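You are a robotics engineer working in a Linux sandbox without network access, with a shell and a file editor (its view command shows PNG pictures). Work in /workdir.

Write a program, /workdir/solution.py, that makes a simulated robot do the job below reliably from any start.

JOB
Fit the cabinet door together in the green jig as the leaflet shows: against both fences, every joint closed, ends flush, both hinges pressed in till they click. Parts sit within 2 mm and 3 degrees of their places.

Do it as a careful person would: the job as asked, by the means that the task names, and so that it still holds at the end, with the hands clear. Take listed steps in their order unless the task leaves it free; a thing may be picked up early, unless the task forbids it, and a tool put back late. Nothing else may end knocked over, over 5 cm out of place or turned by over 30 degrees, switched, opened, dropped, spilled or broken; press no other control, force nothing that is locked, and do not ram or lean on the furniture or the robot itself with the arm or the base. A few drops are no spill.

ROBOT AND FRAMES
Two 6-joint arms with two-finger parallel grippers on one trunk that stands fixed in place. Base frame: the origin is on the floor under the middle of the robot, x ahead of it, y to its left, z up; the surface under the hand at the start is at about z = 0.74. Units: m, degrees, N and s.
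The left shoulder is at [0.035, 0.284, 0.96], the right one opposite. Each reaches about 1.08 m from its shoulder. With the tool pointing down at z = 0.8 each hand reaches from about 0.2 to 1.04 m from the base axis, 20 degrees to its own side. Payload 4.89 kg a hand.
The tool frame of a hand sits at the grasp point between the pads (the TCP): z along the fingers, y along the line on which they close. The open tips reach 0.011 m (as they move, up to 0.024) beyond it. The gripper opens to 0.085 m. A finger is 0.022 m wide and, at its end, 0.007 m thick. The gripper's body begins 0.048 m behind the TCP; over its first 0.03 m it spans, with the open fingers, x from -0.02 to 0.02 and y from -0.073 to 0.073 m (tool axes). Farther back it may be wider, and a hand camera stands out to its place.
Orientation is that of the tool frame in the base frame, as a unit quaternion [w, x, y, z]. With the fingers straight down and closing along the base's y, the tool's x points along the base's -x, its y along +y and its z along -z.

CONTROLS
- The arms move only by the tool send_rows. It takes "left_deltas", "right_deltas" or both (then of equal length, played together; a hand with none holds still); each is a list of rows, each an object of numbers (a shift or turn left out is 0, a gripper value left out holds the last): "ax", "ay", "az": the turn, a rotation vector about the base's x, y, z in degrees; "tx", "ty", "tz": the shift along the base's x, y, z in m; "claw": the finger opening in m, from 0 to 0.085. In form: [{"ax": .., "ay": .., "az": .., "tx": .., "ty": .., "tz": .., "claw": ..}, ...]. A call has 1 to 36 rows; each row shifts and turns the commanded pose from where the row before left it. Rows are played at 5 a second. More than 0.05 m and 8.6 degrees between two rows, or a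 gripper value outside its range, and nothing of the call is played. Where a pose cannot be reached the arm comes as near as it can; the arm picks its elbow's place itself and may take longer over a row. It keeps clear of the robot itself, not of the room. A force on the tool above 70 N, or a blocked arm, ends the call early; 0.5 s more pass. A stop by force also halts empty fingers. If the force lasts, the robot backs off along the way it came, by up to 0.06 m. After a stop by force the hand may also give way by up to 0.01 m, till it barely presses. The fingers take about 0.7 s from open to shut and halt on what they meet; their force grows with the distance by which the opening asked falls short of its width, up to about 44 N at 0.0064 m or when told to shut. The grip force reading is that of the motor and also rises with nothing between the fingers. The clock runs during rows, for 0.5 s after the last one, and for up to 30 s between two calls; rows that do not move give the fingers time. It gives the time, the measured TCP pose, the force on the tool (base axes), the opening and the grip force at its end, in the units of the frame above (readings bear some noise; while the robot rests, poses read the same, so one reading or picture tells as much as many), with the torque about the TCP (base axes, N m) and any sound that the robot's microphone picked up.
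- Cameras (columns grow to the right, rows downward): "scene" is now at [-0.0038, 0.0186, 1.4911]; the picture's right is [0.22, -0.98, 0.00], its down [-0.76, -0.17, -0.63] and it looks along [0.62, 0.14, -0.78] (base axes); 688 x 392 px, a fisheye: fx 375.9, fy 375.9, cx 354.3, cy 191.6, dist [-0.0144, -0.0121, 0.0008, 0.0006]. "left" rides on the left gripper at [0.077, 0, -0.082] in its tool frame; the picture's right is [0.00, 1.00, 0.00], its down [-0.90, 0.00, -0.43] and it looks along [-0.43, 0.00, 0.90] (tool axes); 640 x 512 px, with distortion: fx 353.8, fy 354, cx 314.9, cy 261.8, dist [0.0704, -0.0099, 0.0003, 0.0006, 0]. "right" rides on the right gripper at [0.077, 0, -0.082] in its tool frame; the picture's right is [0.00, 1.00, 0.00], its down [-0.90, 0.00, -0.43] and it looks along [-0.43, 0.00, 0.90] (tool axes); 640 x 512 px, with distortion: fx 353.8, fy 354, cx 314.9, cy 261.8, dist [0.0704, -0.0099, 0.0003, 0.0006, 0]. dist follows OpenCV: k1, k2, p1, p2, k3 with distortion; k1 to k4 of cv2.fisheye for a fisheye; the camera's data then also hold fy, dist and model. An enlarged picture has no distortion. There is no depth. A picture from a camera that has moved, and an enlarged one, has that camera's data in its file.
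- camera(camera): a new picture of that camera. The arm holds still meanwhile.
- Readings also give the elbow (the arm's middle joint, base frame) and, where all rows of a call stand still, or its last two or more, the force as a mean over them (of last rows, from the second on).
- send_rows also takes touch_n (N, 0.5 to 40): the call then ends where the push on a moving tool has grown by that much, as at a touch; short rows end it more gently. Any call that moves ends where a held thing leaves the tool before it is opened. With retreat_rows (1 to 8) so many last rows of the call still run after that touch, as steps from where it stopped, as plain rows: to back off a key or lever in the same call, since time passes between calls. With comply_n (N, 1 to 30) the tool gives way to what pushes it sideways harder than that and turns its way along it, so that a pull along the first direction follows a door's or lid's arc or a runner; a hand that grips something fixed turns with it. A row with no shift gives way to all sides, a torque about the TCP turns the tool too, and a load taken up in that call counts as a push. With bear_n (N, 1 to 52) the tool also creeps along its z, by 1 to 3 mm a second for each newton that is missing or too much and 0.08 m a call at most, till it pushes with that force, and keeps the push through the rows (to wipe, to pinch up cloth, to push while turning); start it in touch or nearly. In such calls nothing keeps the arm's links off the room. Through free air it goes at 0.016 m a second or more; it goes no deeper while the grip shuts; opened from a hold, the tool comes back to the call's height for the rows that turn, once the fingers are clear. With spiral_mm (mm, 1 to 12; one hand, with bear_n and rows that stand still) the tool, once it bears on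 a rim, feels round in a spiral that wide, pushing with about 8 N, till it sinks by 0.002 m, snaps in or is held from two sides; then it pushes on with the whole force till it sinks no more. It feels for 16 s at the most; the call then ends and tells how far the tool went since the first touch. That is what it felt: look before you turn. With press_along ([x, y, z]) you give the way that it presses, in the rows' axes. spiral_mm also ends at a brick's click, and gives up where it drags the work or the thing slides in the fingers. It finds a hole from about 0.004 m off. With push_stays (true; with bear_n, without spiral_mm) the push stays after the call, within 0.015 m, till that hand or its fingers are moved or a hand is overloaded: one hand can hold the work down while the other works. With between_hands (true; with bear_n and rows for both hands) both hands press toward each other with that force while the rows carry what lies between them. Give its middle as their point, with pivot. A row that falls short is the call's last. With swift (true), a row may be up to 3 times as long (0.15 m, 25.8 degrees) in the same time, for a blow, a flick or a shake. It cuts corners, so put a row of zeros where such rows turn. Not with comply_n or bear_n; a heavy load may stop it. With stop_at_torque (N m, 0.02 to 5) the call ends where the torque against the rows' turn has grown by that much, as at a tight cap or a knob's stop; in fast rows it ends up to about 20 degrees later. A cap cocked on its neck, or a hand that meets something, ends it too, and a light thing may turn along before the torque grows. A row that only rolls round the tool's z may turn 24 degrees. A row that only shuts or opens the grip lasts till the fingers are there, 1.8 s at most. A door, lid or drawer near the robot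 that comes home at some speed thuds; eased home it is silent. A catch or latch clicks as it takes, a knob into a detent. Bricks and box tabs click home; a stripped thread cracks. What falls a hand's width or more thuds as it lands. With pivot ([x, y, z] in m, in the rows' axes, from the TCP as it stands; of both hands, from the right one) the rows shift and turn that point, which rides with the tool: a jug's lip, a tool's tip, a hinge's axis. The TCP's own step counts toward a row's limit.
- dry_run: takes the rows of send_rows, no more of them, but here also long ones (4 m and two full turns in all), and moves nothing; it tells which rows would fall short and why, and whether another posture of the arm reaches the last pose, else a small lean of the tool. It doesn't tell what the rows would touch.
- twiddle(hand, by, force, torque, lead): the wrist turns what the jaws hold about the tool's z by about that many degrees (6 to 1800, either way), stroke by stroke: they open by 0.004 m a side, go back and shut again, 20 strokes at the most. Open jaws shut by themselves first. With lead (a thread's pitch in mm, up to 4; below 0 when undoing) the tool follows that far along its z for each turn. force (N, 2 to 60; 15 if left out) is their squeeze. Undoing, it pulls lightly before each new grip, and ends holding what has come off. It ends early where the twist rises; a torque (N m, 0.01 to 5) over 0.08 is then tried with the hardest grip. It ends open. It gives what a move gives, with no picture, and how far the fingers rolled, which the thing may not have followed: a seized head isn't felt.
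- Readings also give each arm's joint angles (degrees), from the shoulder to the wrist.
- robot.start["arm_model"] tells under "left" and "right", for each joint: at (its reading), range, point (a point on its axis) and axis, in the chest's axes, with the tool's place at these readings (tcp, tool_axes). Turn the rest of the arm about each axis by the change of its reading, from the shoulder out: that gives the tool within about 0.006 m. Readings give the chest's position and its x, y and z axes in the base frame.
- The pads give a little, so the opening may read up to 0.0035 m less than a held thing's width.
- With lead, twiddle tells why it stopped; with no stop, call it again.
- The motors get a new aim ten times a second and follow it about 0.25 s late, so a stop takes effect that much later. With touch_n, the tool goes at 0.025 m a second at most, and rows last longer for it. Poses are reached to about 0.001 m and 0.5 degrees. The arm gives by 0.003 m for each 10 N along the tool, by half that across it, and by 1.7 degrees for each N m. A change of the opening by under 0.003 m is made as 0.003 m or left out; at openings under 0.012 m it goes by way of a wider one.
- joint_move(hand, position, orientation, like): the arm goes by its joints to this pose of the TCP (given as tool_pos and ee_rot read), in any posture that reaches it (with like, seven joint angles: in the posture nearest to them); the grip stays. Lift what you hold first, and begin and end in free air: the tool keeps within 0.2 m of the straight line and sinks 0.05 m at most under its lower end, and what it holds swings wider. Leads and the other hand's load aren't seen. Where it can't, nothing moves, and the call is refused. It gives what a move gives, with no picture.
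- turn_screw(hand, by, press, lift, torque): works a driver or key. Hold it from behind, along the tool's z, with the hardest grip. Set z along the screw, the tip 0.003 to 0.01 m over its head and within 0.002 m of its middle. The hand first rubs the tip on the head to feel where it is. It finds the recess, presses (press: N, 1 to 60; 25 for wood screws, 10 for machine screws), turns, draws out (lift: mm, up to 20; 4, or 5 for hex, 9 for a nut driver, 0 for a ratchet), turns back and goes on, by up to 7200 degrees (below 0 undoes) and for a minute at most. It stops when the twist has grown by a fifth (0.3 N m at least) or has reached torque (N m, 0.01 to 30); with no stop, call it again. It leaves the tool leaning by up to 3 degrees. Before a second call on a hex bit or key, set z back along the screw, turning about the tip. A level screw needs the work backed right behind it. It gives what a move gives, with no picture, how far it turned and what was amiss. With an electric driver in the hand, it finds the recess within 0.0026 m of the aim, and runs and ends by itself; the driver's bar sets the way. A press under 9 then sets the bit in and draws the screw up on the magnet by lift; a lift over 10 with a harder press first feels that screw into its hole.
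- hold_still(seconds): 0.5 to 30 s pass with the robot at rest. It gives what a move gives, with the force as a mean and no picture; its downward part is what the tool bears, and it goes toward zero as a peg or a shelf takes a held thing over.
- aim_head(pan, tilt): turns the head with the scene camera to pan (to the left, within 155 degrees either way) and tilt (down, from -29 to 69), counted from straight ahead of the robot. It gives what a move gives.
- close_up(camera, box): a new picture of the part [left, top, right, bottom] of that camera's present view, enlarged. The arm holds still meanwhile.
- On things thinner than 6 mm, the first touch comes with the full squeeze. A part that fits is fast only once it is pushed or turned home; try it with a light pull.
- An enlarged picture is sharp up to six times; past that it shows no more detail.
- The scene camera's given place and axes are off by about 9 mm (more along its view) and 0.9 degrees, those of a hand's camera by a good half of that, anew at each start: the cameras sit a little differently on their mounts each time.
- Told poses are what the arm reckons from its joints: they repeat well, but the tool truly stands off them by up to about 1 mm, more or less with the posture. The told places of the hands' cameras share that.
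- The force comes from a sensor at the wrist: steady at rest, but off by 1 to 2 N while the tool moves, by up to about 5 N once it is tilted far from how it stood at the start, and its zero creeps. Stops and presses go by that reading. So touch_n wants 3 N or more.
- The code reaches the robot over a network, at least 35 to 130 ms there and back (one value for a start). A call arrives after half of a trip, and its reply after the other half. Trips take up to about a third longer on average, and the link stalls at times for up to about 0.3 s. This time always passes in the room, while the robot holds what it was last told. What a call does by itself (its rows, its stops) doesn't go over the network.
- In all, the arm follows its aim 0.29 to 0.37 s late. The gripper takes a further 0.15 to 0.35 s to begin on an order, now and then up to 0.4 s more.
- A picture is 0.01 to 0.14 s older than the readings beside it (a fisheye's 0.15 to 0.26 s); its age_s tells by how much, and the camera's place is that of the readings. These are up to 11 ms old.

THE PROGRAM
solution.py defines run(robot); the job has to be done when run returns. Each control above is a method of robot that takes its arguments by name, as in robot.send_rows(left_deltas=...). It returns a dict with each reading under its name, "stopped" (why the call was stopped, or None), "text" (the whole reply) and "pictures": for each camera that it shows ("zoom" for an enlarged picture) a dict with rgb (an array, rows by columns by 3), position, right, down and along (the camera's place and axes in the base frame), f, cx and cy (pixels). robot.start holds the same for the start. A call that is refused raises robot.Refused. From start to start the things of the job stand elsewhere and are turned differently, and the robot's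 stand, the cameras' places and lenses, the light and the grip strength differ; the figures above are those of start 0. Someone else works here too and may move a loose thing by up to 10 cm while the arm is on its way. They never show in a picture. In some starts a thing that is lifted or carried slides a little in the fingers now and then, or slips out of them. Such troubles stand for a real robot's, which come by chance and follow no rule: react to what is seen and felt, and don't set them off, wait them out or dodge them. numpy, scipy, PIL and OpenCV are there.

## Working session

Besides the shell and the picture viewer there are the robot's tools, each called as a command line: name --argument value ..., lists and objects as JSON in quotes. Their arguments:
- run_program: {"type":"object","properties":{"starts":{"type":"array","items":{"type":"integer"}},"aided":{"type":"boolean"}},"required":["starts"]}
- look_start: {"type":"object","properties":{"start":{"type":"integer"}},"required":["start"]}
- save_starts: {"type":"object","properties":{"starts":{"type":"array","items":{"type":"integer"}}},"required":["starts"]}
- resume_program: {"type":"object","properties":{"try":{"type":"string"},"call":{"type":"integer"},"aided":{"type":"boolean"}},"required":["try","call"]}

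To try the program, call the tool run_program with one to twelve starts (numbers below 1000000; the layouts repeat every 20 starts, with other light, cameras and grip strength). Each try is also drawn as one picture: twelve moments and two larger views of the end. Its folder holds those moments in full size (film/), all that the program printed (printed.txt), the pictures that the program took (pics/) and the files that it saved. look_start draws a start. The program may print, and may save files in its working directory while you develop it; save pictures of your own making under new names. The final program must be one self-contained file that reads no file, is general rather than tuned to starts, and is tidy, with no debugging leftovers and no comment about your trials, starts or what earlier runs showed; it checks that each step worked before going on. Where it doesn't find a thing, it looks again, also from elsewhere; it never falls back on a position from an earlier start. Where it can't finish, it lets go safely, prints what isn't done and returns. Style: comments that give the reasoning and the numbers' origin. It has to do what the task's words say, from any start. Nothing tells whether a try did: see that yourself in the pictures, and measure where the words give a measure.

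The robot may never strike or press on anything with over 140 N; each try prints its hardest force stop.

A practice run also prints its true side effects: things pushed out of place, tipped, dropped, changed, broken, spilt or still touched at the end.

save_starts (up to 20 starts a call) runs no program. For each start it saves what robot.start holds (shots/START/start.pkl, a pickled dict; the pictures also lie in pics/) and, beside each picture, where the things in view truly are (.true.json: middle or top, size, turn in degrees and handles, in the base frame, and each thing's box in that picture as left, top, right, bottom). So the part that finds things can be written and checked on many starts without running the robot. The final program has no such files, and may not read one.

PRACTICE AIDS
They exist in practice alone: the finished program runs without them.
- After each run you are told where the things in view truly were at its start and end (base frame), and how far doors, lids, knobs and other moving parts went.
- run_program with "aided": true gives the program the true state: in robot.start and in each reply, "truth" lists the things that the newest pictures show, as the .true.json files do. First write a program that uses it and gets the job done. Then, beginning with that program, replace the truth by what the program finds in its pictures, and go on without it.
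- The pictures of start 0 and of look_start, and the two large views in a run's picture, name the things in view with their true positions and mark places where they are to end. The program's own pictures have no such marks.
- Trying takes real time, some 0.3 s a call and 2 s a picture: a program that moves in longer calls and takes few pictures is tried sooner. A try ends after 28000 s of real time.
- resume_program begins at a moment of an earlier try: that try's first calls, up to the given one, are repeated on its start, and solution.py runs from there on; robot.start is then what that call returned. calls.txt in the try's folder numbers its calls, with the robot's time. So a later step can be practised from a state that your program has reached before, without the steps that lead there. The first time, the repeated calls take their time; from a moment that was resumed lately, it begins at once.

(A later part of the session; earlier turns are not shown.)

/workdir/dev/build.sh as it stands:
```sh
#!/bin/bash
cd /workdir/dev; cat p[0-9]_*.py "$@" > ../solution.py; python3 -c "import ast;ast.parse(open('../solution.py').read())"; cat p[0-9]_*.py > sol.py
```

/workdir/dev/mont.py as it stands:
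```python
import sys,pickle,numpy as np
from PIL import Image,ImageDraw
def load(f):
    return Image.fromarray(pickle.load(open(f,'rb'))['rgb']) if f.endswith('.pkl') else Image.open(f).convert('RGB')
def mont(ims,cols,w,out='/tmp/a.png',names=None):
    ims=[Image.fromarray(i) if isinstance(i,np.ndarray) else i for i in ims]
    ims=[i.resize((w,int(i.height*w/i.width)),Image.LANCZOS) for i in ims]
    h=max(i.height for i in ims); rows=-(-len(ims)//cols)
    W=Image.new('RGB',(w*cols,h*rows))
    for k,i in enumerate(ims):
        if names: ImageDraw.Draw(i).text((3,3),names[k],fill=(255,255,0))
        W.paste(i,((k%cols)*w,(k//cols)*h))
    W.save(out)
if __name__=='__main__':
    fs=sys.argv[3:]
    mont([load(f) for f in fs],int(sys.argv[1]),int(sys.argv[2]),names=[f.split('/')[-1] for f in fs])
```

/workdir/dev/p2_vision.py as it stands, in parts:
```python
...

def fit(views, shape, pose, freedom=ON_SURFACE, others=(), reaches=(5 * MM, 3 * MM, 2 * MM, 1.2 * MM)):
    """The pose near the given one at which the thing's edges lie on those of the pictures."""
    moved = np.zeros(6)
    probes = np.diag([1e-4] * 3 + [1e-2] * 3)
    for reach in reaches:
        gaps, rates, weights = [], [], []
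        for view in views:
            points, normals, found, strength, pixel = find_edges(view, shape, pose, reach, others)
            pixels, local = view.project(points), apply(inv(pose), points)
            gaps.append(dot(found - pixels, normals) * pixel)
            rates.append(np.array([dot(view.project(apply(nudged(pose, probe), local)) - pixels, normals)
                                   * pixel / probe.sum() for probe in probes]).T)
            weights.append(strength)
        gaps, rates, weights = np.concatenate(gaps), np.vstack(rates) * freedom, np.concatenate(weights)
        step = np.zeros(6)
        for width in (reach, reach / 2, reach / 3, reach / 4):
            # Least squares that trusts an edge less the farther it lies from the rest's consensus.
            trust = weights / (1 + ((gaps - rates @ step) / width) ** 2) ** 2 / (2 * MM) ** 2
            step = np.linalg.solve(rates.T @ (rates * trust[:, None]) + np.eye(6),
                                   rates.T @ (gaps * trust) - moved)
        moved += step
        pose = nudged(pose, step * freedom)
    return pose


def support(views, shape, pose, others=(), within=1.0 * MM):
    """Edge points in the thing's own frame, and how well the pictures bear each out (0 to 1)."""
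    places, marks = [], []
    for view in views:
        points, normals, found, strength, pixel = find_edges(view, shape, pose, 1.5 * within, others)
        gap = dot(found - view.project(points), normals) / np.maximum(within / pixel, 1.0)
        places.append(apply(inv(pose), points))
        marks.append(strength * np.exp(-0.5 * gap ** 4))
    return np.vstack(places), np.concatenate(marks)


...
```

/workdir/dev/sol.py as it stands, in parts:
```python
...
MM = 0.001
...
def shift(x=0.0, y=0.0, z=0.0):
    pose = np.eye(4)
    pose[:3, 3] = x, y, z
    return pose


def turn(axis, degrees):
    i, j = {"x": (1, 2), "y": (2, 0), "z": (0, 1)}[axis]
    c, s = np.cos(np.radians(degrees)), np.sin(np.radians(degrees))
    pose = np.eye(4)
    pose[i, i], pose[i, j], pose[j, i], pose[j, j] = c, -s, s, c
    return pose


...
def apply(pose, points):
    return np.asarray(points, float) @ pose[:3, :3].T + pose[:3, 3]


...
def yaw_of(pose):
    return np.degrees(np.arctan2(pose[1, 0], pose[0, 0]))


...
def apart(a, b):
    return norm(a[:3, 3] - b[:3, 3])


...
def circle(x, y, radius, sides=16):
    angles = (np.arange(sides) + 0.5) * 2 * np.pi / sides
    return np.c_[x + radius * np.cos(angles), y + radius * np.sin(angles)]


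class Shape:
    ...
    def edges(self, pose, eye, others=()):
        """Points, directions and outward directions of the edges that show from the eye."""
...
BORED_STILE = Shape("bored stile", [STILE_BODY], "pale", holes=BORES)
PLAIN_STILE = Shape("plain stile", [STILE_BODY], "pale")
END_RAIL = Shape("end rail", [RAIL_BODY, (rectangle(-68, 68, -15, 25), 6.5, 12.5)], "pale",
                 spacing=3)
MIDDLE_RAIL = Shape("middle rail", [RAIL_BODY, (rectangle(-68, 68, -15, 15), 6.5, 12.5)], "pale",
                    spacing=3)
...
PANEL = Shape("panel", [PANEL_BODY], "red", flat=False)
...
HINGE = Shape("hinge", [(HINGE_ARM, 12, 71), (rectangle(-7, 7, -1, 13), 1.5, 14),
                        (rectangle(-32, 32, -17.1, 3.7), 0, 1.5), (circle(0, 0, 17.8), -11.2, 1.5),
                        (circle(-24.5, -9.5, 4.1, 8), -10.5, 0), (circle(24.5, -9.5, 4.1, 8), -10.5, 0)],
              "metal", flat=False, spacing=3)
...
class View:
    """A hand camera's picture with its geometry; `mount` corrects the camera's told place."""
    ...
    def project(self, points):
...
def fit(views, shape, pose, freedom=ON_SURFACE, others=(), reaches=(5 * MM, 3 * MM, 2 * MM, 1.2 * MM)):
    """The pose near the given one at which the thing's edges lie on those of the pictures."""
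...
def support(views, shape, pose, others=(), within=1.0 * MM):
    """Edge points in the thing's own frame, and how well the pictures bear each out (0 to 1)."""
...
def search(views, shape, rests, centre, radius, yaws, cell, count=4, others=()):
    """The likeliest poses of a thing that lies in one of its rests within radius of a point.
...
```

run_program --starts '[0,1,2,3,4,5,7,8,9,10,11,17]' --aided true

```text
start 0: the program ran to its end; ended at 50 s after 33 calls; force stops 0; side effects: none; picture: runs/008_start0/film.png
truly, at the start (base frame, m): bored stile middle [0.751, 0.284, 0.749], turned 4.0 degrees; plain stile middle [0.742, 0.381, 0.749], turned 0.0 degrees; end rail middle [0.7, -0.216, 0.749], turned -108.0 degrees; middle rail middle [0.964, -0.128, 0.749], turned 166.0 degrees; end rail middle [0.671, -0.361, 0.749], turned 69.0 degrees; door panel middle [0.825, -0.28, 0.801], turned 0.0 degrees; door panel middle [0.895, -0.28, 0.801], turned 0.0 degrees; press-in hinge middle [0.733, 0.586, 0.749], turned 179.0 degrees; press-in hinge middle [0.813, 0.574, 0.749], turned -118.0 degrees; panel holder middle [0.86, -0.28, 0.757], turned -90.0 degrees
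truly, at the end (base frame, m): bored stile middle [0.751, 0.284, 0.749], turned 4.0 degrees; plain stile middle [0.742, 0.381, 0.749], turned 0.0 degrees; end rail middle [0.7, -0.216, 0.749], turned -108.0 degrees; middle rail middle [0.964, -0.128, 0.749], turned 166.0 degrees; end rail middle [0.671, -0.361, 0.749], turned 69.0 degrees; door panel middle [0.825, -0.28, 0.801], turned 0.0 degrees; door panel middle [0.895, -0.28, 0.801], turned 0.0 degrees; press-in hinge middle [0.733, 0.586, 0.749], turned 179.0 degrees; press-in hinge middle [0.813, 0.574, 0.749], turned -118.0 degrees; hinge holder middle [0.79, 0.49, 0.751], turned 2.0 degrees; panel holder middle [0.86, -0.28, 0.757], turned -90.0 degrees
left [-1.1895  5.5587 13.3281] [-0.0628  0.1711  0.2884] [0.7758 0.0493 0.7532] 0.25 0.099 0.95
right [ 2.6315 -1.5484  5.6306] [ 0.1053  0.2319 -0.1205] [0.7755 0.0483 0.752 ] 0.23 0.128 0.97

start 1: the program ran to its end; ended at 52 s after 33 calls; force stops 0; side effects: none; picture: runs/008_start1/film.png
truly, at the start (base frame, m): bored stile middle [0.723, 0.341, 0.749], turned 0.0 degrees; plain stile middle [0.742, 0.44, 0.749], turned 3.0 degrees; end rail middle [0.667, -0.258, 0.749], turned -85.0 degrees; middle rail middle [0.639, -0.156, 0.749], turned -77.0 degrees; end rail middle [0.63, -0.348, 0.749], turned 98.0 degrees; door panel middle [0.809, -0.261, 0.801], turned 0.0 degrees; door panel middle [0.866, -0.221, 0.801], turned 0.0 degrees; press-in hinge middle [0.609, 0.588, 0.749], turned 150.0 degrees; press-in hinge middle [0.786, 0.638, 0.749], turned 143.0 degrees; hinge holder middle [0.725, 0.526, 0.751], turned 2.0 degrees; panel holder middle [0.837, -0.241, 0.757], turned -55.0 degrees
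truly, at the end (base frame, m): bored stile middle [0.723, 0.341, 0.749], turned 0.0 degrees; plain stile middle [0.742, 0.44, 0.749], turned 3.0 degrees; end rail middle [0.667, -0.258, 0.749], turned -85.0 degrees; middle rail middle [0.639, -0.156, 0.749], turned -77.0 degrees; end rail middle [0.63, -0.348, 0.749], turned 98.0 degrees; door panel middle [0.809, -0.261, 0.801], turned 0.0 degrees; door panel middle [0.866, -0.221, 0.801], turned 0.0 degrees; press-in hinge middle [0.609, 0.588, 0.749], turned 150.0 degrees; press-in hinge middle [0.786, 0.638, 0.749], turned 143.0 degrees; hinge holder middle [0.725, 0.526, 0.751], turned 2.0 degrees; panel holder middle [0.837, -0.241, 0.757], turned -55.0 degrees
left [-2.7128  6.1635 -3.8169] [ 0.5604 -0.0378 -0.5533] [0.7245 0.1014 0.7517] 0.47 0.071 0.95
right [-0.8471 -2.7219 -4.9285] [-0.2775  0.163  -0.0994] [0.7246 0.1005 0.7519] 0.12 0.193 0.93

start 2: the program ran to its end; ended at 46 s after 32 calls; force stops 0; side effects: none; picture: runs/008_start2/film.png
truly, at the start (base frame, m): bored stile middle [0.743, 0.386, 0.749], turned 1.0 degrees; plain stile middle [0.773, 0.497, 0.749], turned -2.0 degrees; end rail middle [0.671, -0.201, 0.749], turned -87.0 degrees; middle rail middle [0.668, -0.105, 0.749], turned 99.0 degrees; end rail middle [0.707, -0.382, 0.749], turned -98.0 degrees; door panel middle [0.818, -0.207, 0.801], turned 0.0 degrees; door panel middle [0.877, -0.169, 0.801], turned 0.0 degrees; press-in hinge middle [0.724, 0.66, 0.749], turned -89.0 degrees; press-in hinge middle [0.891, 0.642, 0.759], turned -73.0 degrees; panel holder middle [0.847, -0.188, 0.757], turned -56.0 degrees
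truly, at the end (base frame, m): bored stile middle [0.743, 0.386, 0.749], turned 1.0 degrees; plain stile middle [0.773, 0.497, 0.749], turned -2.0 degrees; end rail middle [0.671, -0.201, 0.749], turned -87.0 degrees; middle rail middle [0.668, -0.105, 0.749], turned 99.0 degrees; end rail middle [0.707, -0.382, 0.749], turned -98.0 degrees; door panel middle [0.818, -0.207, 0.801], turned 0.0 degrees; door panel middle [0.877, -0.169, 0.801], turned 0.0 degrees; press-in hinge middle [0.724, 0.66, 0.749], turned -89.0 degrees; press-in hinge middle [0.891, 0.642, 0.759], turned -73.0 degrees; hinge holder middle [0.799, 0.603, 0.751], turned 8.0 degrees; panel holder middle [0.847, -0.188, 0.757], turned -56.0 degrees
left [-1.7894  8.1754 -0.8204] [-0.2067  0.6207 -0.0142] [0.7757 0.1495 0.7534] 0.18 0.107 0.95
no reach [0.7757 0.1495 0.752 ] 0.26 -60 -5
right [ 6.0878 -0.1846 -1.0238] [-0.0615 -0.0763  0.2861] [0.7768 0.1488 0.7522] 0.05 0.103 0.96

start 3: the program ran to its end; ended at 50 s after 33 calls; force stops 0; side effects: none; picture: runs/008_start3/film.png
truly, at the start (base frame, m): bored stile middle [0.819, 0.256, 0.749], turned -177.0 degrees; plain stile middle [0.64, 0.349, 0.749], turned -1.0 degrees; end rail middle [0.505, -0.515, 0.749], turned 76.0 degrees; middle rail middle [0.509, -0.24, 0.749], turned -98.0 degrees; end rail middle [0.59, -0.363, 0.749], turned 160.0 degrees; door panel middle [0.738, -0.306, 0.801], turned -90.0 degrees; door panel middle [0.801, -0.336, 0.801], turned -90.0 degrees; press-in hinge middle [0.575, 0.514, 0.749], turned -25.0 degrees; press-in hinge middle [0.687, 0.533, 0.749], turned -155.0 degrees; panel holder middle [0.769, -0.321, 0.757], turned -115.0 degrees; hinge holder middle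 [0.62, 0.43, 0.751], turned 0.0 degrees
truly, at the end (base frame, m): bored stile middle [0.819, 0.256, 0.749], turned -177.0 degrees; plain stile middle [0.64, 0.349, 0.749], turned -1.0 degrees; end rail middle [0.505, -0.515, 0.749], turned 76.0 degrees; middle rail middle [0.509, -0.24, 0.749], turned -98.0 degrees; end rail middle [0.59, -0.363, 0.749], turned 160.0 degrees; door panel middle [0.738, -0.306, 0.801], turned -90.0 degrees; door panel middle [0.801, -0.336, 0.801], turned -90.0 degrees; press-in hinge middle [0.575, 0.514, 0.749], turned -25.0 degrees; press-in hinge middle [0.687, 0.533, 0.749], turned -155.0 degrees; hinge holder middle [0.62, 0.43, 0.751], turned 0.0 degrees; panel holder middle [0.769, -0.321, 0.757], turned -115.0 degrees
left [-2.4845  0.1191  1.9499] [ 0.1513 -0.0809  0.0415] [ 0.6248 -0.0001  0.7537] -0.07 0.112 0.96
right [  6.5729  -4.3072 -10.0129] [-0.3028  0.1684 -0.5038] [0.6241 0.0006 0.7514] -0.19 0.084 0.96

start 4: the program ran to its end; ended at 52 s after 33 calls; force stops 0; side effects: none; picture: runs/008_start4/film.png
truly, at the start (base frame, m): bored stile middle [0.645, 0.389, 0.749], turned -4.0 degrees; plain stile middle [0.67, 0.5, 0.749], turned 1.0 degrees; end rail middle [0.556, -0.141, 0.749], turned -128.0 degrees; middle rail middle [0.514, -0.346, 0.749], turned -1.0 degrees; end rail middle [0.632, -0.353, 0.749], turned -133.0 degrees; door panel middle [0.674, -0.139, 0.801], turned 0.0 degrees; door panel middle [0.744, -0.146, 0.801], turned 0.0 degrees; press-in hinge middle [0.501, 0.637, 0.759], turned -33.0 degrees; press-in hinge middle [0.677, 0.643, 0.749], turned -5.0 degrees; panel holder middle [0.709, -0.142, 0.757], turned -95.0 degrees; hinge holder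 middle [0.559, 0.62, 0.751], turned 11.0 degrees
truly, at the end (base frame, m): bored stile middle [0.645, 0.389, 0.749], turned -4.0 degrees; plain stile middle [0.67, 0.5, 0.749], turned 1.0 degrees; end rail middle [0.556, -0.141, 0.749], turned -128.0 degrees; middle rail middle [0.514, -0.346, 0.749], turned -1.0 degrees; end rail middle [0.632, -0.353, 0.749], turned -133.0 degrees; door panel middle [0.674, -0.139, 0.801], turned 0.0 degrees; door panel middle [0.744, -0.146, 0.801], turned 0.0 degrees; press-in hinge middle [0.501, 0.637, 0.759], turned -33.0 degrees; press-in hinge middle [0.677, 0.643, 0.749], turned -5.0 degrees; hinge holder middle [0.559, 0.62, 0.751], turned 11.0 degrees; panel holder middle [0.709, -0.142, 0.757], turned -95.0 degrees
left [ 3.4827  2.431  -1.4622] [-0.1232  0.1003  0.2193] [0.6252 0.1499 0.7531] -0.06 0.095 0.96
right [2.3965 0.9101 0.7793] [-0.0943 -0.2748 -0.3329] [0.6251 0.1495 0.752 ] 0.22 0.106 0.96

start 5: the program ran to its end; ended at 53 s after 33 calls; force stops 0; side effects: none; picture: runs/008_start5/film.png
truly, at the start (base frame, m): bored stile middle [0.73, 0.292, 0.749], turned -2.0 degrees; plain stile middle [0.795, 0.402, 0.749], turned 1.0 degrees; end rail middle [0.61, -0.273, 0.749], turned -90.0 degrees; middle rail middle [0.618, -0.179, 0.749], turned 72.0 degrees; end rail middle [0.62, -0.445, 0.749], turned -102.0 degrees; door panel middle [0.763, -0.223, 0.801], turned -90.0 degrees; door panel middle [0.822, -0.26, 0.801], turned -90.0 degrees; press-in hinge middle [0.73, 0.549, 0.749], turned -3.0 degrees; press-in hinge middle [0.847, 0.532, 0.749], turned 34.0 degrees; panel holder middle [0.793, -0.242, 0.757], turned -122.0 degrees; hinge holder middle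 [0.728, 0.477, 0.751], turned -1.0 degrees
truly, at the end (base frame, m): bored stile middle [0.73, 0.292, 0.749], turned -2.0 degrees; plain stile middle [0.795, 0.402, 0.749], turned 1.0 degrees; end rail middle [0.61, -0.273, 0.749], turned -90.0 degrees; middle rail middle [0.618, -0.179, 0.749], turned 72.0 degrees; end rail middle [0.62, -0.445, 0.749], turned -102.0 degrees; door panel middle [0.763, -0.223, 0.801], turned -90.0 degrees; door panel middle [0.822, -0.26, 0.801], turned -90.0 degrees; press-in hinge middle [0.73, 0.549, 0.749], turned -3.0 degrees; press-in hinge middle [0.847, 0.532, 0.749], turned 34.0 degrees; hinge holder middle [0.728, 0.477, 0.751], turned -1.0 degrees; panel holder middle [0.793, -0.242, 0.757], turned -122.0 degrees
left [ 1.616   3.6104 -6.2219] [ 0.1869  0.6515 -0.2057] [0.7243 0.0505 0.7529] 0.36 0.123 0.95
right [ 0.2876  1.6044 -1.283 ] [ 0.1118 -0.281  -0.2536] [0.7243 0.0506 0.7517] 0.02 0.123 0.95

start 7: the program ran to its end; ended at 52 s after 33 calls; force stops 0; side effects: none; picture: runs/008_start7/film.png
truly, at the start (base frame, m): bored stile middle [0.714, 0.293, 0.749], turned -1.0 degrees; plain stile middle [0.824, 0.396, 0.749], turned 7.0 degrees; end rail middle [0.622, -0.307, 0.749], turned -89.0 degrees; middle rail middle [0.613, -0.224, 0.749], turned -75.0 degrees; end rail middle [0.705, -0.465, 0.749], turned -92.0 degrees; door panel middle [0.796, -0.279, 0.801], turned 0.0 degrees; door panel middle [0.861, -0.255, 0.801], turned 0.0 degrees; press-in hinge middle [0.78, 0.638, 0.749], turned -150.0 degrees; press-in hinge middle [0.883, 0.569, 0.749], turned 45.0 degrees; panel holder middle [0.829, -0.267, 0.757], turned -69.0 degrees
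truly, at the end (base frame, m): bored stile middle [0.714, 0.293, 0.749], turned -1.0 degrees; plain stile middle [0.824, 0.396, 0.749], turned 7.0 degrees; end rail middle [0.622, -0.307, 0.749], turned -89.0 degrees; middle rail middle [0.613, -0.224, 0.749], turned -75.0 degrees; end rail middle [0.705, -0.465, 0.749], turned -92.0 degrees; door panel middle [0.796, -0.279, 0.801], turned 0.0 degrees; door panel middle [0.861, -0.255, 0.801], turned 0.0 degrees; press-in hinge middle [0.78, 0.638, 0.749], turned -150.0 degrees; press-in hinge middle [0.883, 0.569, 0.749], turned 45.0 degrees; hinge holder middle [0.769, 0.525, 0.751], turned -10.0 degrees; panel holder middle [0.829, -0.267, 0.757], turned -69.0 degrees
left [-1.6246  3.3022  1.5592] [ 0.0352 -0.4528  0.0737] [0.7244 0.0493 0.7534] 0.06 0.09 0.96
right [ 1.4743  0.1282 11.8446] [ 0.0208 -0.2519  0.0441] [0.7242 0.0496 0.7511] -0.05 0.129 0.97

start 8: the program ran to its end; ended at 49 s after 32 calls; force stops 0; side effects: none; picture: runs/008_start8/film.png
truly, at the start (base frame, m): bored stile middle [0.84, 0.359, 0.749], turned 175.0 degrees; plain stile middle [0.818, 0.451, 0.749], turned 2.0 degrees; end rail middle [0.676, -0.3, 0.749], turned 3.0 degrees; middle rail middle [0.753, -0.149, 0.749], turned -92.0 degrees; end rail middle [0.909, -0.347, 0.749], turned 88.0 degrees; door panel middle [0.919, -0.233, 0.801], turned -90.0 degrees; door panel middle [0.975, -0.191, 0.801], turned -90.0 degrees; press-in hinge middle [0.679, 0.582, 0.759], turned 26.0 degrees; press-in hinge middle [0.895, 0.648, 0.749], turned 137.0 degrees; hinge holder middle [0.788, 0.535, 0.751], turned -3.0 degrees
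truly, at the end (base frame, m): bored stile middle [0.84, 0.359, 0.749], turned 175.0 degrees; plain stile middle [0.818, 0.451, 0.749], turned 2.0 degrees; end rail middle [0.676, -0.3, 0.749], turned 3.0 degrees; middle rail middle [0.753, -0.149, 0.749], turned -92.0 degrees; end rail middle [0.909, -0.347, 0.749], turned 88.0 degrees; door panel middle [0.919, -0.233, 0.801], turned -90.0 degrees; door panel middle [0.975, -0.191, 0.801], turned -90.0 degrees; press-in hinge middle [0.679, 0.582, 0.759], turned 26.0 degrees; press-in hinge middle [0.895, 0.648, 0.749], turned 137.0 degrees; hinge holder middle [0.788, 0.535, 0.751], turned -3.0 degrees
left [ 1.442  -2.6701 -3.516 ] [0.049  0.1821 0.111 ] [0.8249 0.0992 0.7536] 0.33 0.214 0.92
no reach [0.8249 0.0992 0.752 ] 0.26 -60 -5
right [ -2.2381   1.6584 -12.9262] [-0.287   0.2423 -0.1829] [0.8248 0.0989 0.753 ] -0.05 0.089 0.96

start 9: the program ran to its end; ended at 45 s after 32 calls; force stops 0; side effects: none; picture: runs/008_start9/film.png
truly, at the start (base frame, m): bored stile middle [0.837, 0.333, 0.749], turned 1.0 degrees; plain stile middle [0.872, 0.442, 0.749], turned 1.0 degrees; end rail middle [0.799, -0.219, 0.749], turned -21.0 degrees; middle rail middle [0.641, -0.121, 0.749], turned 4.0 degrees; end rail middle [0.71, -0.384, 0.749], turned -17.0 degrees; door panel middle [0.939, -0.245, 0.801], turned 0.0 degrees; door panel middle [1.009, -0.239, 0.801], turned 0.0 degrees; press-in hinge middle [0.705, 0.511, 0.749], turned 23.0 degrees; press-in hinge middle [0.842, 0.612, 0.749], turned 62.0 degrees; panel holder middle [0.974, -0.242, 0.757], turned -85.0 degrees; hinge holder middle [0.82, 0.53, 0.751], turned 0.0 degrees
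truly, at the end (base frame, m): bored stile middle [0.837, 0.333, 0.749], turned 1.0 degrees; plain stile middle [0.872, 0.442, 0.749], turned 1.0 degrees; end rail middle [0.799, -0.219, 0.749], turned -21.0 degrees; middle rail middle [0.641, -0.121, 0.749], turned 4.0 degrees; end rail middle [0.71, -0.384, 0.749], turned -17.0 degrees; door panel middle [0.939, -0.245, 0.801], turned 0.0 degrees; door panel middle [1.009, -0.239, 0.801], turned 0.0 degrees; press-in hinge middle [0.705, 0.511, 0.749], turned 23.0 degrees; press-in hinge middle [0.842, 0.612, 0.749], turned 62.0 degrees; hinge holder middle [0.82, 0.53, 0.751], turned 0.0 degrees
left [ 2.9046 -1.4403  2.0899] [ 0.1657  0.0026 -0.2619] [0.8253 0.1007 0.7525] 0.05 0.122 0.96
no reach [0.8253 0.1007 0.752 ] 0.26 -60 -5
right [3.4303 1.9406 2.9226] [0.2506 0.0842 0.0284] [0.826  0.1004 0.7524] 0.1 0.104 0.96

start 10: the program ran to its end; ended at 52 s after 33 calls; force stops 0; side effects: none; picture: runs/008_start10/film.png
truly, at the start (base frame, m): bored stile middle [0.742, 0.381, 0.749], turned -2.0 degrees; plain stile middle [0.802, 0.49, 0.749], turned -173.0 degrees; end rail middle [0.964, -0.189, 0.749], turned 137.0 degrees; middle rail middle [0.626, -0.202, 0.749], turned 156.0 degrees; end rail middle [0.636, -0.374, 0.749], turned 55.0 degrees; door panel middle [0.769, -0.124, 0.801], turned 90.0 degrees; door panel middle [0.839, -0.118, 0.801], turned 90.0 degrees; press-in hinge middle [0.76, 0.616, 0.759], turned -40.0 degrees; hinge holder middle [0.743, 0.585, 0.751], turned 0.0 degrees; leaflet middle [1.07, 0.141, 0.873], turned -95.0 degrees
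truly, at the end (base frame, m): bored stile middle [0.742, 0.381, 0.749], turned -2.0 degrees; plain stile middle [0.802, 0.49, 0.749], turned -173.0 degrees; end rail middle [0.964, -0.189, 0.749], turned 137.0 degrees; middle rail middle [0.626, -0.202, 0.749], turned 156.0 degrees; end rail middle [0.636, -0.374, 0.749], turned 55.0 degrees; door panel middle [0.769, -0.124, 0.801], turned 90.0 degrees; door panel middle [0.839, -0.118, 0.801], turned 90.0 degrees; press-in hinge middle [0.618, 0.696, 0.749], turned -137.0 degrees; press-in hinge middle [0.76, 0.616, 0.759], turned -40.0 degrees; hinge holder middle [0.743, 0.585, 0.751], turned 0.0 degrees; panel holder middle [0.804, -0.121, 0.757], turned -85.0 degrees
left [-4.7271  3.0858  0.4113] [-0.0584  0.1267  0.3111] [0.7249 0.1493 0.7534] -0.02 0.126 0.95
right [ 2.1278 -8.0955  6.3967] [ 0.1913 -0.0139  0.2615] [0.7245 0.149  0.7516] 0.13 0.094 0.95

start 11: the program ran to its end; ended at 50 s after 33 calls; force stops 0; side effects: none; picture: runs/008_start11/film.png
truly, at the start (base frame, m): bored stile middle [0.912, 0.032, 0.749], turned -88.0 degrees; plain stile middle [0.748, 0.323, 0.749], turned 167.0 degrees; end rail middle [0.81, -0.456, 0.749], turned 97.0 degrees; middle rail middle [0.659, -0.181, 0.749], turned -94.0 degrees; end rail middle [0.605, -0.461, 0.749], turned -40.0 degrees; door panel middle [0.722, -0.304, 0.801], turned 0.0 degrees; door panel middle [0.788, -0.282, 0.801], turned 0.0 degrees; press-in hinge middle [0.728, 0.629, 0.749], turned 105.0 degrees; press-in hinge middle [0.812, 0.591, 0.749], turned -169.0 degrees; panel holder middle [0.755, -0.293, 0.757], turned -72.0 degrees
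truly, at the end (base frame, m): bored stile middle [0.912, 0.032, 0.749], turned -88.0 degrees; plain stile middle [0.748, 0.323, 0.749], turned 167.0 degrees; end rail middle [0.81, -0.456, 0.749], turned 97.0 degrees; middle rail middle [0.659, -0.181, 0.749], turned -94.0 degrees; end rail middle [0.605, -0.461, 0.749], turned -40.0 degrees; door panel middle [0.722, -0.304, 0.801], turned 0.0 degrees; door panel middle [0.788, -0.282, 0.801], turned 0.0 degrees; press-in hinge middle [0.728, 0.629, 0.749], turned 105.0 degrees; press-in hinge middle [0.812, 0.591, 0.749], turned -169.0 degrees; hinge holder middle [0.688, 0.516, 0.751], turned 0.0 degrees; panel holder middle [0.755, -0.293, 0.757], turned -72.0 degrees
left [ 2.2567 -0.4468 -1.0133] [ 0.1017 -0.0899 -0.2624] [0.7246 0.0493 0.752 ] 0.06 0.079 0.95
right [-0.7739  5.1364  1.7439] [-0.0877  0.0369  0.1315] [0.7257 0.0489 0.7514] -0.0 0.084 0.96

start 17: the program ran to its end; ended at 50 s after 33 calls; force stops 0; side effects: none; picture: runs/008_start17/film.png
truly, at the start (base frame, m): bored stile middle [0.729, 0.302, 0.749], turned 2.0 degrees; plain stile middle [0.737, 0.39, 0.749], turned 0.0 degrees; end rail middle [0.648, -0.415, 0.749], turned 9.0 degrees; middle rail middle [0.624, -0.185, 0.749], turned -94.0 degrees; end rail middle [0.997, -0.222, 0.749], turned -28.0 degrees; door panel middle [0.761, -0.282, 0.801], turned 0.0 degrees; door panel middle [0.824, -0.252, 0.801], turned 0.0 degrees; press-in hinge middle [0.734, 0.6, 0.749], turned -148.0 degrees; press-in hinge middle [0.686, 0.484, 0.792], turned 4.0 degrees; hinge holder middle [0.639, 0.48, 0.751], turned 4.0 degrees; panel holder middle [0.792, -0.267, 0.757], turned -64.0 degrees
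truly, at the end (base frame, m): bored stile middle [0.729, 0.302, 0.749], turned 2.0 degrees; plain stile middle [0.737, 0.39, 0.749], turned 0.0 degrees; end rail middle [0.648, -0.415, 0.749], turned 9.0 degrees; middle rail middle [0.624, -0.185, 0.749], turned -94.0 degrees; end rail middle [0.997, -0.222, 0.749], turned -28.0 degrees; door panel middle [0.761, -0.282, 0.801], turned 0.0 degrees; door panel middle [0.824, -0.252, 0.801], turned 0.0 degrees; press-in hinge middle [0.734, 0.6, 0.749], turned -148.0 degrees; press-in hinge middle [0.686, 0.484, 0.792], turned 4.0 degrees; hinge holder middle [0.639, 0.48, 0.751], turned 4.0 degrees; panel holder middle [0.792, -0.267, 0.757], turned -64.0 degrees
left [ 0.3158 -0.591  -4.8497] [-0.0512 -0.6027 -0.4629] [0.7257 0.0502 0.7529] 0.09 0.087 0.96
right [-0.9467 -2.2872  9.9388] [ 0.0459 -0.1734 -0.416 ] [0.7254 0.0483 0.7503] 0.03 0.134 0.95
```

```bash
cd /workdir/dev && cat > ds.py <<'E'
import pickle,json,time,glob
from sol import *
from mont import mont
np.set_printoptions(precision=2,suppress=True,linewidth=170)
STARTS=[0,1,2,3,4,5,7,8,9,10,11,17]
def data(s):
    D=pickle.load(open(f'../runs/008_start{s}/data.pkl','rb'))
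    return {k:(View(d['pic'],D[d['hand']][0],d['tool'],d['opening']) if isinstance(d,dict) else d) for k,d in D.items()}
def truth(s):
    T={}
    for c in ('scene','left','right'):
        for t in json.load(open(f'../shots/{s%20}/pics/000_{c}.true.json'))['things']: T[t['name'],tuple(t['centre'])]=t
    L=list(T.values())
    if s==10: L.append(dict(name='press-in hinge',centre=[.618,.696,.749],yaw=-137,tilt=110))
    return L
def draw(v,items,crop=None,scale=1):
    im=cv2.resize(v.rgb,None,fx=scale,fy=scale,interpolation=cv2.INTER_CUBIC)
    for k,(sh,p) in enumerate(items):
        for u in (v.project(sh.edges(p,v.eye)[0])+.5)*scale-.5: cv2.circle(im,tuple(int(round(x)) for x in u),0 if scale<2 else 1,[(255,0,0),(0,255,0),(0,128,255),(255,0,255)][k%4],-1)
    if crop is not None:
        c=(v.project(crop[0])*scale).astype(int);h=int(crop[1]*scale);im=np.pad(im,((h+600,h+600),(h+600,h+600),(0,0)))[c[1]+600:c[1]+600+2*h,c[0]+600:c[0]+600+2*h]
    return im
E
cat > t5.py <<'E'
from ds import *
def sides(views,sh,p):
    pl,m=support(views,sh,p,within=1.2*MM); L=abs(pl[:,0]).max()-.0095 if 'rail' in sh.name else .163
    W=.024
    G=[pl[:,1]>W,pl[:,1]<-W,pl[:,0]>L,pl[:,0]<-L,(abs(pl[:,1])<W)&(abs(pl[:,0])<L),pl[:,2]<.015]
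    return np.array([m.mean()]+[m[g].mean() if g.any() else np.nan for g in G])
for s in STARTS[::2]+[17]:
    D=data(s);T=truth(s)
    for vs,shapes,c,r,yaws,n in (([D['Lover']],[PLAIN_STILE,BORED_STILE],D['left'][1][:3,3]+[0.02,.33,0],.25,range(0,180,2),3),([D['Rover0'],D['Rover1']],[MIDDLE_RAIL,END_RAIL],D['right'][1][:3,3]+[0.05,-.35,0],.27,range(0,180,5),4)):
        t=time.time();C=search(vs,shapes[0],[shift(z=.74)],c,r,yaws,.003,n);t=time.time()-t
        for p in C:
            p=fit(vs,shapes[0],p);res=[]
            for sh,q in((shapes[0],p),(shapes[1],p),(shapes[1],p@turn('z',180))):
                res.append(sides(vs,sh,q))
            tt=min(T,key=lambda t:norm(t['centre'][:2]-p[:2,3]));k=4 if len(vs)==1 else 5
            print(s,round(t,1),tt['name'][:6],((p[:2,3]-tt['centre'][:2])*1e3).round(0),round(yaw_of(p)-tt['yaw'])%360,res[0][:5],np.array([r[k] for r in res]))
E
python3 t5.py
```

```text
0 0.2 bored  [-1. -1.] 0 [0.73 0.53 0.97 0.23 0.96] [0.96 0.96 0.23]
0 0.2 plain  [-1. -0.] 1 [0.8  0.97 0.68 0.19 0.97] [0.97 0.97 0.19]
0 0.2 plain  [-1. -0.] 181 [0.82 0.74 0.97 0.97 0.19] [0.19 0.19 0.97]
0 0.2 end ra [-0. -1.] 271 [0.77 0.67 0.92 0.58 0.79] [nan nan nan]
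0 0.2 end ra [ 0. -1.] 90 [0.8  0.97 0.93 0.5  0.66] [nan nan nan]
0 0.2 middle [0. 0.] 270 [0.81 0.94 0.97 0.75 0.67] [nan nan nan]
0 0.2 end ra [ 63. -21.] 271 [0.25 0.29 0.5  0.   0.14] [nan nan nan]
2 0.2 plain  [-0.  0.] 180 [0.89 0.92 0.97 0.97 0.1 ] [0.1  0.1  0.97]
2 0.2 bored  [ 1. -1.] 0 [0.81 0.74 0.97 0.07 0.97] [0.97 0.97 0.07]
2 0.2 plain  [-0.  0.] 0 [0.89 0.97 0.92 0.1  0.97] [0.97 0.97 0.1 ]
2 0.2 middle [ 1. -1.] 270 [0.9  0.97 0.91 0.89 0.78] [nan nan nan]
2 0.2 end ra [ 1. -1.] 90 [0.87 0.98 0.97 0.8  0.54] [nan nan nan]
2 0.2 end ra [ 1. -1.] 270 [0.79 0.97 0.97 0.42 0.61] [nan nan nan]
2 0.2 end ra [ 1. -1.] 270 [0.87 0.98 0.98 0.54 0.81] [nan nan nan]
4 0.2 bored  [-1. -1.] 179 [0.81 0.97 0.73 0.97 0.09] [0.09 0.09 0.97]
4 0.2 plain  [-1.  0.] 0 [0.87 0.97 0.85 0.25 0.96] [0.96 0.96 0.25]
4 0.2 bored  [-62.   4.] 179 [0.66 0.78 0.65 0.45 0.02] [0.02 0.02 0.45]
4 0.2 middle [ 1. -1.] 90 [0.84 0.94 0.95 0.79 0.64] [nan nan nan]
4 0.2 end ra [-0. -1.] 270 [0.7  0.95 0.6  0.48 0.73] [nan nan nan]
4 0.2 end ra [ 1. -1.] 271 [0.75 0.96 0.91 0.54 0.5 ] [nan nan nan]
4 0.2 end ra [-0. -1.] 279 [0.18 0.14 0.12 0.18 0.3 ] [nan nan nan]
7 0.2 bored  [-1. -1.] 180 [0.78 0.96 0.68 0.96 0.06] [0.06 0.06 0.96]
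7 0.2 plain  [1. 1.] 0 [0.87 0.97 0.86 0.97 0.14] [0.14 0.14 0.97]
7 0.2 bored  [-1. -1.] 0 [0.79 0.69 0.96 0.07 0.96] [0.96 0.96 0.07]
7 0.2 middle [-1. -0.] 90 [0.9  0.98 0.88 0.9  0.82] [nan nan nan]
7 0.2 end ra [-0.  0.] 90 [0.8  0.96 0.97 0.69 0.51] [nan nan nan]
7 0.2 end ra [-1. -1.] 90 [0.89 0.98 0.97 0.82 0.64] [nan nan nan]
7 0.2 end ra [-0.  0.] 270 [0.8  0.97 0.96 0.51 0.69] [nan nan nan]
9 0.2 bored  [0. 1.] 0 [0.9  0.83 0.98 0.84 0.97] [0.97 0.97 0.84]
9 0.2 plain  [-0.  1.] 1 [0.95 0.98 0.93 0.85 0.97] [0.97 0.97 0.85]
9 0.2 bored  [-55.  -0.] 0 [0.72 0.69 0.81 0.07 0.92] [0.92 0.92 0.07]
9 0.2 end ra [1. 0.] 90 [0.84 0.96 0.97 0.76 0.62] [nan nan nan]
9 0.2 end ra [1. 1.] 90 [0.84 0.94 0.98 0.8  0.52] [nan nan nan]
9 0.2 middle [1. 1.] 90 [0.9  0.98 0.92 0.82 0.85] [nan nan nan]
9 0.2 end ra [0. 2.] 101 [0.15 0.11 0.12 0.22 0.18] [nan nan nan]
11 0.2 plain  [ 0. -2.] 0 [0.93 0.97 0.88 0.96 0.95] [0.95 0.95 0.96]
11 0.2 plain  [ 65. -17.] 0 [0.69 0.77 0.71 0.   0.72] [0.72 0.72 0.  ]
11 0.2 plain  [-66.  14.] 0 [0.66 0.75 0.72 0.16 0.  ] [0.   0.   0.16]
11 0.2 middle [ 0. -1.] 269 [0.88 0.91 0.97 0.7  0.87] [nan nan nan]
11 0.2 middle [ 0. -1.] 89 [0.88 0.97 0.91 0.87 0.7 ] [nan nan nan]
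11 0.2 end ra [ 0. -1.] 90 [0.85 0.93 0.97 0.83 0.47] [nan nan nan]
11 0.2 end ra [-0. -2.] 270 [0.79 0.91 0.95 0.63 0.62] [nan nan nan]
17 0.2 bored  [-0. -1.] 0 [0.82 0.73 0.96 0.24 0.97] [0.97 0.97 0.24]
17 0.2 plain  [-0.  0.] 0 [0.89 0.97 0.89 0.3  0.96] [0.96 0.96 0.3 ]
17 0.2 plain  [-0.  0.] 180 [0.89 0.89 0.97 0.96 0.31] [0.31 0.31 0.96]
17 0.2 end ra [-0. -0.] 90 [0.7  0.66 0.91 0.72 0.47] [nan nan nan]
17 0.2 middle [-0. -1.] 270 [0.84 0.89 0.93 0.71 0.74] [nan nan nan]
17 0.2 middle [-0. -1.] 90 [0.84 0.94 0.9  0.74 0.71] [nan nan nan]
17 0.2 middle [1. 6.] 256 [0.16 0.19 0.13 0.13 0.17] [nan nan nan]
```

```bash
cd /workdir/dev && python3 - <<'E'
from ds import *
ims=[]
for s in (2,10,17):
    D=data(s); ims+=[D[k].rgb for k in('Lover','Rover1','Lh0')]
mont(ims,3,470)
E
```

```text
(no output)
```

View /tmp/a.png

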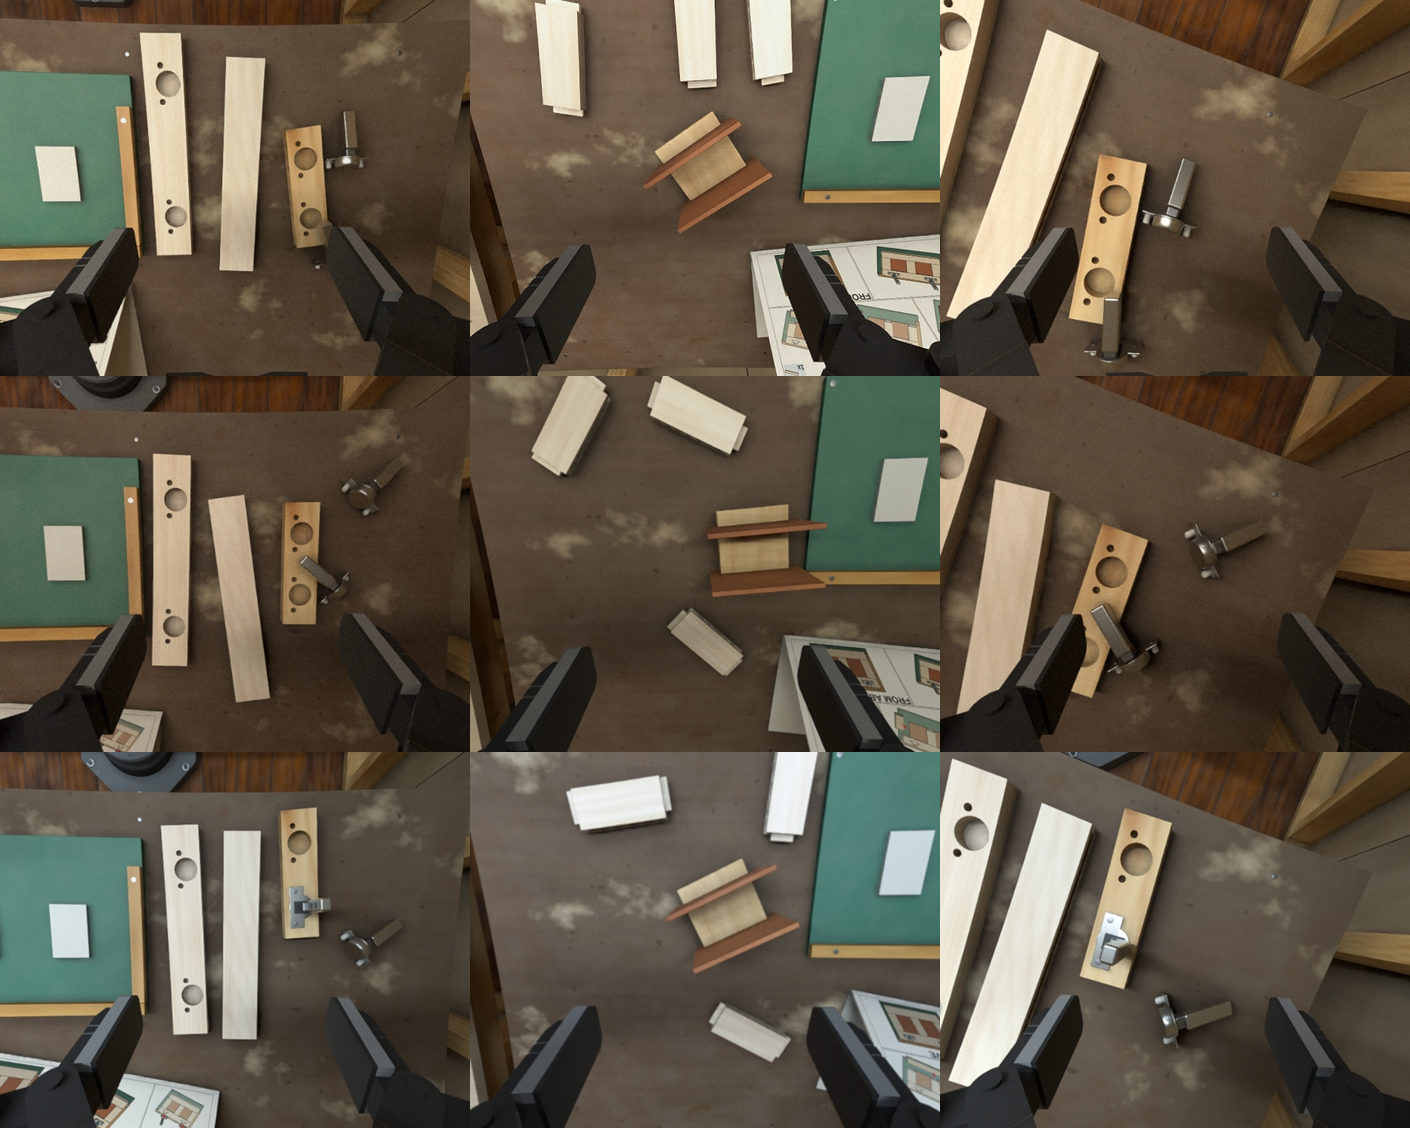

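```bash
cd /workdir/dev && python3 - <<'E'
s=open('p2_vision.py').read()
s=s.replace("for width in (reach, reach / 2, reach / 3, reach / 4):","for width in reach * np.array([1.5, 1.0, 0.6, 0.6]):")
s=s.replace("reaches=(5 * MM, 3 * MM, 2 * MM, 1.2 * MM)","reaches=(5 * MM, 3 * MM, 2 * MM, 2 * MM)")
s=s.replace("np.maximum(within / pixel, 1.0)","np.maximum(within / pixel, 1.3)")
open('p2_vision.py','w').write(s)
E
./build.sh; cat > t5.py <<'E'
from ds import *
for s in STARTS:
    D=data(s);T=truth(s);o=[]
    for vs,shapes,c,r,yaws,n in (([D['Lover']],[PLAIN_STILE,BORED_STILE],D['left'][1][:3,3]+[0.02,.33,0],.25,range(0,180,2),4),([D['Rover0'],D['Rover1']],[MIDDLE_RAIL,END_RAIL],D['right'][1][:3,3]+[0.05,-.35,0],.27,range(0,180,5),7)):
        C=search(vs,shapes[0],[shift(z=.74)],c,r,yaws,.003,n);got=[];bad=0
        for p in C:
            p=fit(vs,shapes[0],p);res=[]
            if any(apart(p,q)<.004 for q in got): continue
            got.append(p)
            V=((shapes[0],p),(shapes[1],p),(shapes[1],p@turn('z',180)))
            M=[support(vs,sh,q)[1] for sh,q in V];res=np.array([(m-.5).sum() for m in M]);k=res.argmax()
            tt=min(T,key=lambda t:norm(t['centre'][:2]-p[:2,3]));e=norm(p[:2,3]-tt['centre'][:2])*1e3
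            if e>5: bad=max(bad,M[k].mean());continue
            o.append(f"{tt['name'][0]}{'' if tt['name']==V[k][0].name else '!!'} {round(yaw_of(V[k][1])-tt['yaw'])%360} {M[k].mean():.2f} m{np.diff(np.sort(res))[-1]:.0f}")
        o.append(f'bad {bad:.2f}')
    print(s,' | '.join(o))
E
python3 t5.py; cat > t6.py <<'E'
from ds import *
STAND=shift(z=.74+.008+.053)@turn('x',90)@shift(z=-.003)
def lying(t):
    p=turn('x',t)@shift(0,-.0015,-.03); return shift(z=.74-apply(p,HINGE.points)[:,2].min())@p
UP=shift(0,-.0015,.762)
for s in STARTS:
    D=data(s);T=truth(s);o=[]
    vs=[D['Rover0'],D['Rover1']]
    for p in search(vs,PANEL,[STAND],D['right'][1][:3,3]+[0.1,-.32,0],.15,range(0,180,4),.003,3):
        p=fit(vs,PANEL,p);m=support(vs,PANEL,p)[1].mean();c=apply(p,[0,0,.003]);tt=min(T,key=lambda t:norm(t['centre']-c))
        o.append(f"{tt['name'][0]} {norm(c-tt['centre'])*1e3:.0f} {m:.2f}")
    vs=[D['Lh0'],D['Lh1'],D['Lh2']];t=time.time();C=search(vs,HINGE,[lying(110),lying(92),UP],D['left'][1][:3,3]+[0.03,.5,0],.2,range(0,360,6),.002,8);t=time.time()-t
    R=[]
    for p in C:
        p=fit(vs,HINGE,p,reaches=(.003,.002,.002));R.append((support(vs,HINGE,p)[1].mean(),p))
    for m,p in sorted(R,key=lambda r:-r[0])[:4]:
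        c=apply(p,[0,.0015,.03]);tt=min(T,key=lambda t:norm(t['centre']-c))
        o.append(f"H {norm(c-tt['centre'])*1e3:.0f} {(yaw_of(p)-tt['yaw']+180)%360-180:.0f} {np.degrees(np.arccos(p[2,2]))-tt['tilt']:.0f} {m:.2f}")
    print(s,round(t,1),' | '.join(o))
E
python3 t6.py
```

```text
0 b 0 0.93 m18 | p 1 0.94 m24 | bad 0.81 | e 271 0.81 m10 | e 90 0.85 m5 | m 270 0.83 m5 | bad 0.47
1 b 0 0.96 m19 | p 0 0.98 m24 | bad 0.81 | e 91 0.84 m14 | m!! 270 0.83 m19 | e 270 0.79 m10 | bad 0.17
2 p 180 0.94 m24 | b 0 0.92 m18 | bad 0.80 | m!! 90 0.83 m7 | e 90 0.91 m12 | e!! 270 0.79 m10 | bad 0.46
3 p 180 0.96 m24 | b 0 0.93 m15 | bad 0.76 | e 90 0.84 m25 | m!! 270 0.85 m20 | e 90 0.91 m11 | bad 0.54
4 b 359 0.93 m18 | p 0 0.96 m24 | bad 0.72 | m 90 0.86 m12 | e 90 0.83 m28 | e 91 0.73 m6 | m 102 0.15 m6 | bad 0.41
5 b 0 0.93 m18 | p 0 0.96 m24 | bad 0.76 | m!! 90 0.85 m20 | e 90 0.74 m1 | e 270 0.84 m10 | bad 0.30
7 b 0 0.92 m18 | p 0 0.96 m24 | bad 0.81 | m!! 270 0.82 m1 | e!! 90 0.82 m11 | e 90 0.93 m12 | bad 0.43
8 p 0 0.90 m24 | b 0 0.85 m17 | bad 0.78 | e 270 0.79 m8 | m!! 269 0.81 m6 | e 90 0.90 m8 | bad 0.14
9 b 0 0.96 m19 | p 1 0.97 m24 | bad 0.77 | e 90 0.89 m34 | e 90 0.90 m24 | m!! 270 0.89 m13 | bad 0.42
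10 p 180 0.96 m23 | b 0 0.93 m18 | bad 0.76 | m 270 0.92 m1 | e 90 0.84 m11 | e 90 0.88 m7 | bad 0.30
11 p 0 0.97 m24 | bad 0.77 | m!! 269 0.80 m2 | e 90 0.90 m30 | e 90 0.84 m10 | bad 0.34
17 b 0 0.94 m19 | p 0 0.97 m24 | bad 0.77 | e 90 0.81 m13 | m!! 269 0.80 m5 | e!! 89 0.78 m5 | bad 0.35
0 3.0 d 1 0.65 | d 2 0.60 | d 5 0.27 | H 1 0 0 0.57 | H 2 -1 0 0.46 | H 10 5 -18 0.33 | H 10 -3 -18 0.31
1 2.9 d 2 0.60 | d 2 0.55 | d 12 0.29 | H 2 1 0 0.58 | H 75 -179 0 0.30 | H 56 40 -18 0.27 | H 56 0 0 0.25
2 3.2 d 2 0.69 | d 2 0.61 | d 12 0.31 | H 7 1 -0 0.38 | H 4 0 0 0.37 | H 57 97 -110 0.34 | H 77 -83 -110 0.31
3 2.8 d 2 0.67 | d 36 0.32 | d 29 0.33 | H 1 0 0 0.58 | H 1 0 0 0.56 | H 62 180 0 0.34 | H 65 180 0 0.26
4 2.8 d 1 0.58 | d 9 0.31 | d 9 0.33 | H 2 1 0 0.52 | H 10 -2 -18 0.36 | H 44 -87 -18 0.31 | H 6 10 -0 0.27
5 3.0 d 0 0.57 | d 1 0.68 | d 36 0.22 | H 1 1 -0 0.48 | H 20 -177 -18 0.28 | H 60 0 0 0.28 | H 25 -177 -18 0.28
7 2.9 d 1 0.63 | d 0 0.58 | d 5 0.36 | H 1 1 0 0.61 | H 11 6 -18 0.38 | H 129 -60 -110 0.26 | H 128 -3 -110 0.25
8 3.1 d 1 0.64 | d 1 0.54 | d 12 0.32 | H 1 0 0 0.56 | H 9 2 -18 0.37 | H 52 -180 -110 0.29 | H 64 -137 0 0.27
9 3.5 d 2 0.61 | d 5 0.36 | d 12 0.24 | H 1 -1 0 0.57 | H 1 0 1 0.53 | H 9 -1 -18 0.40 | H 66 -180 0 0.30
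10 3.3 d 1 0.55 | d 1 0.53 | d 26 0.22 | H 1 -0 0 0.64 | H 1 -3 0 0.51 | H 10 -2 18 0.43 | H 63 -0 0 0.29
11 3.0 d 2 0.63 | d 1 0.69 | d 43 0.22 | H 1 0 0 0.57 | H 1 1 0 0.54 | H 117 170 -110 0.31 | H 113 -11 -110 0.25
17 3.1 d 0 0.63 | d 1 0.57 | d 53 0.17 | H 1 0 0 0.59 | H 10 3 -18 0.33 | H 18 175 0 0.28 | H 30 90 0 0.27
```

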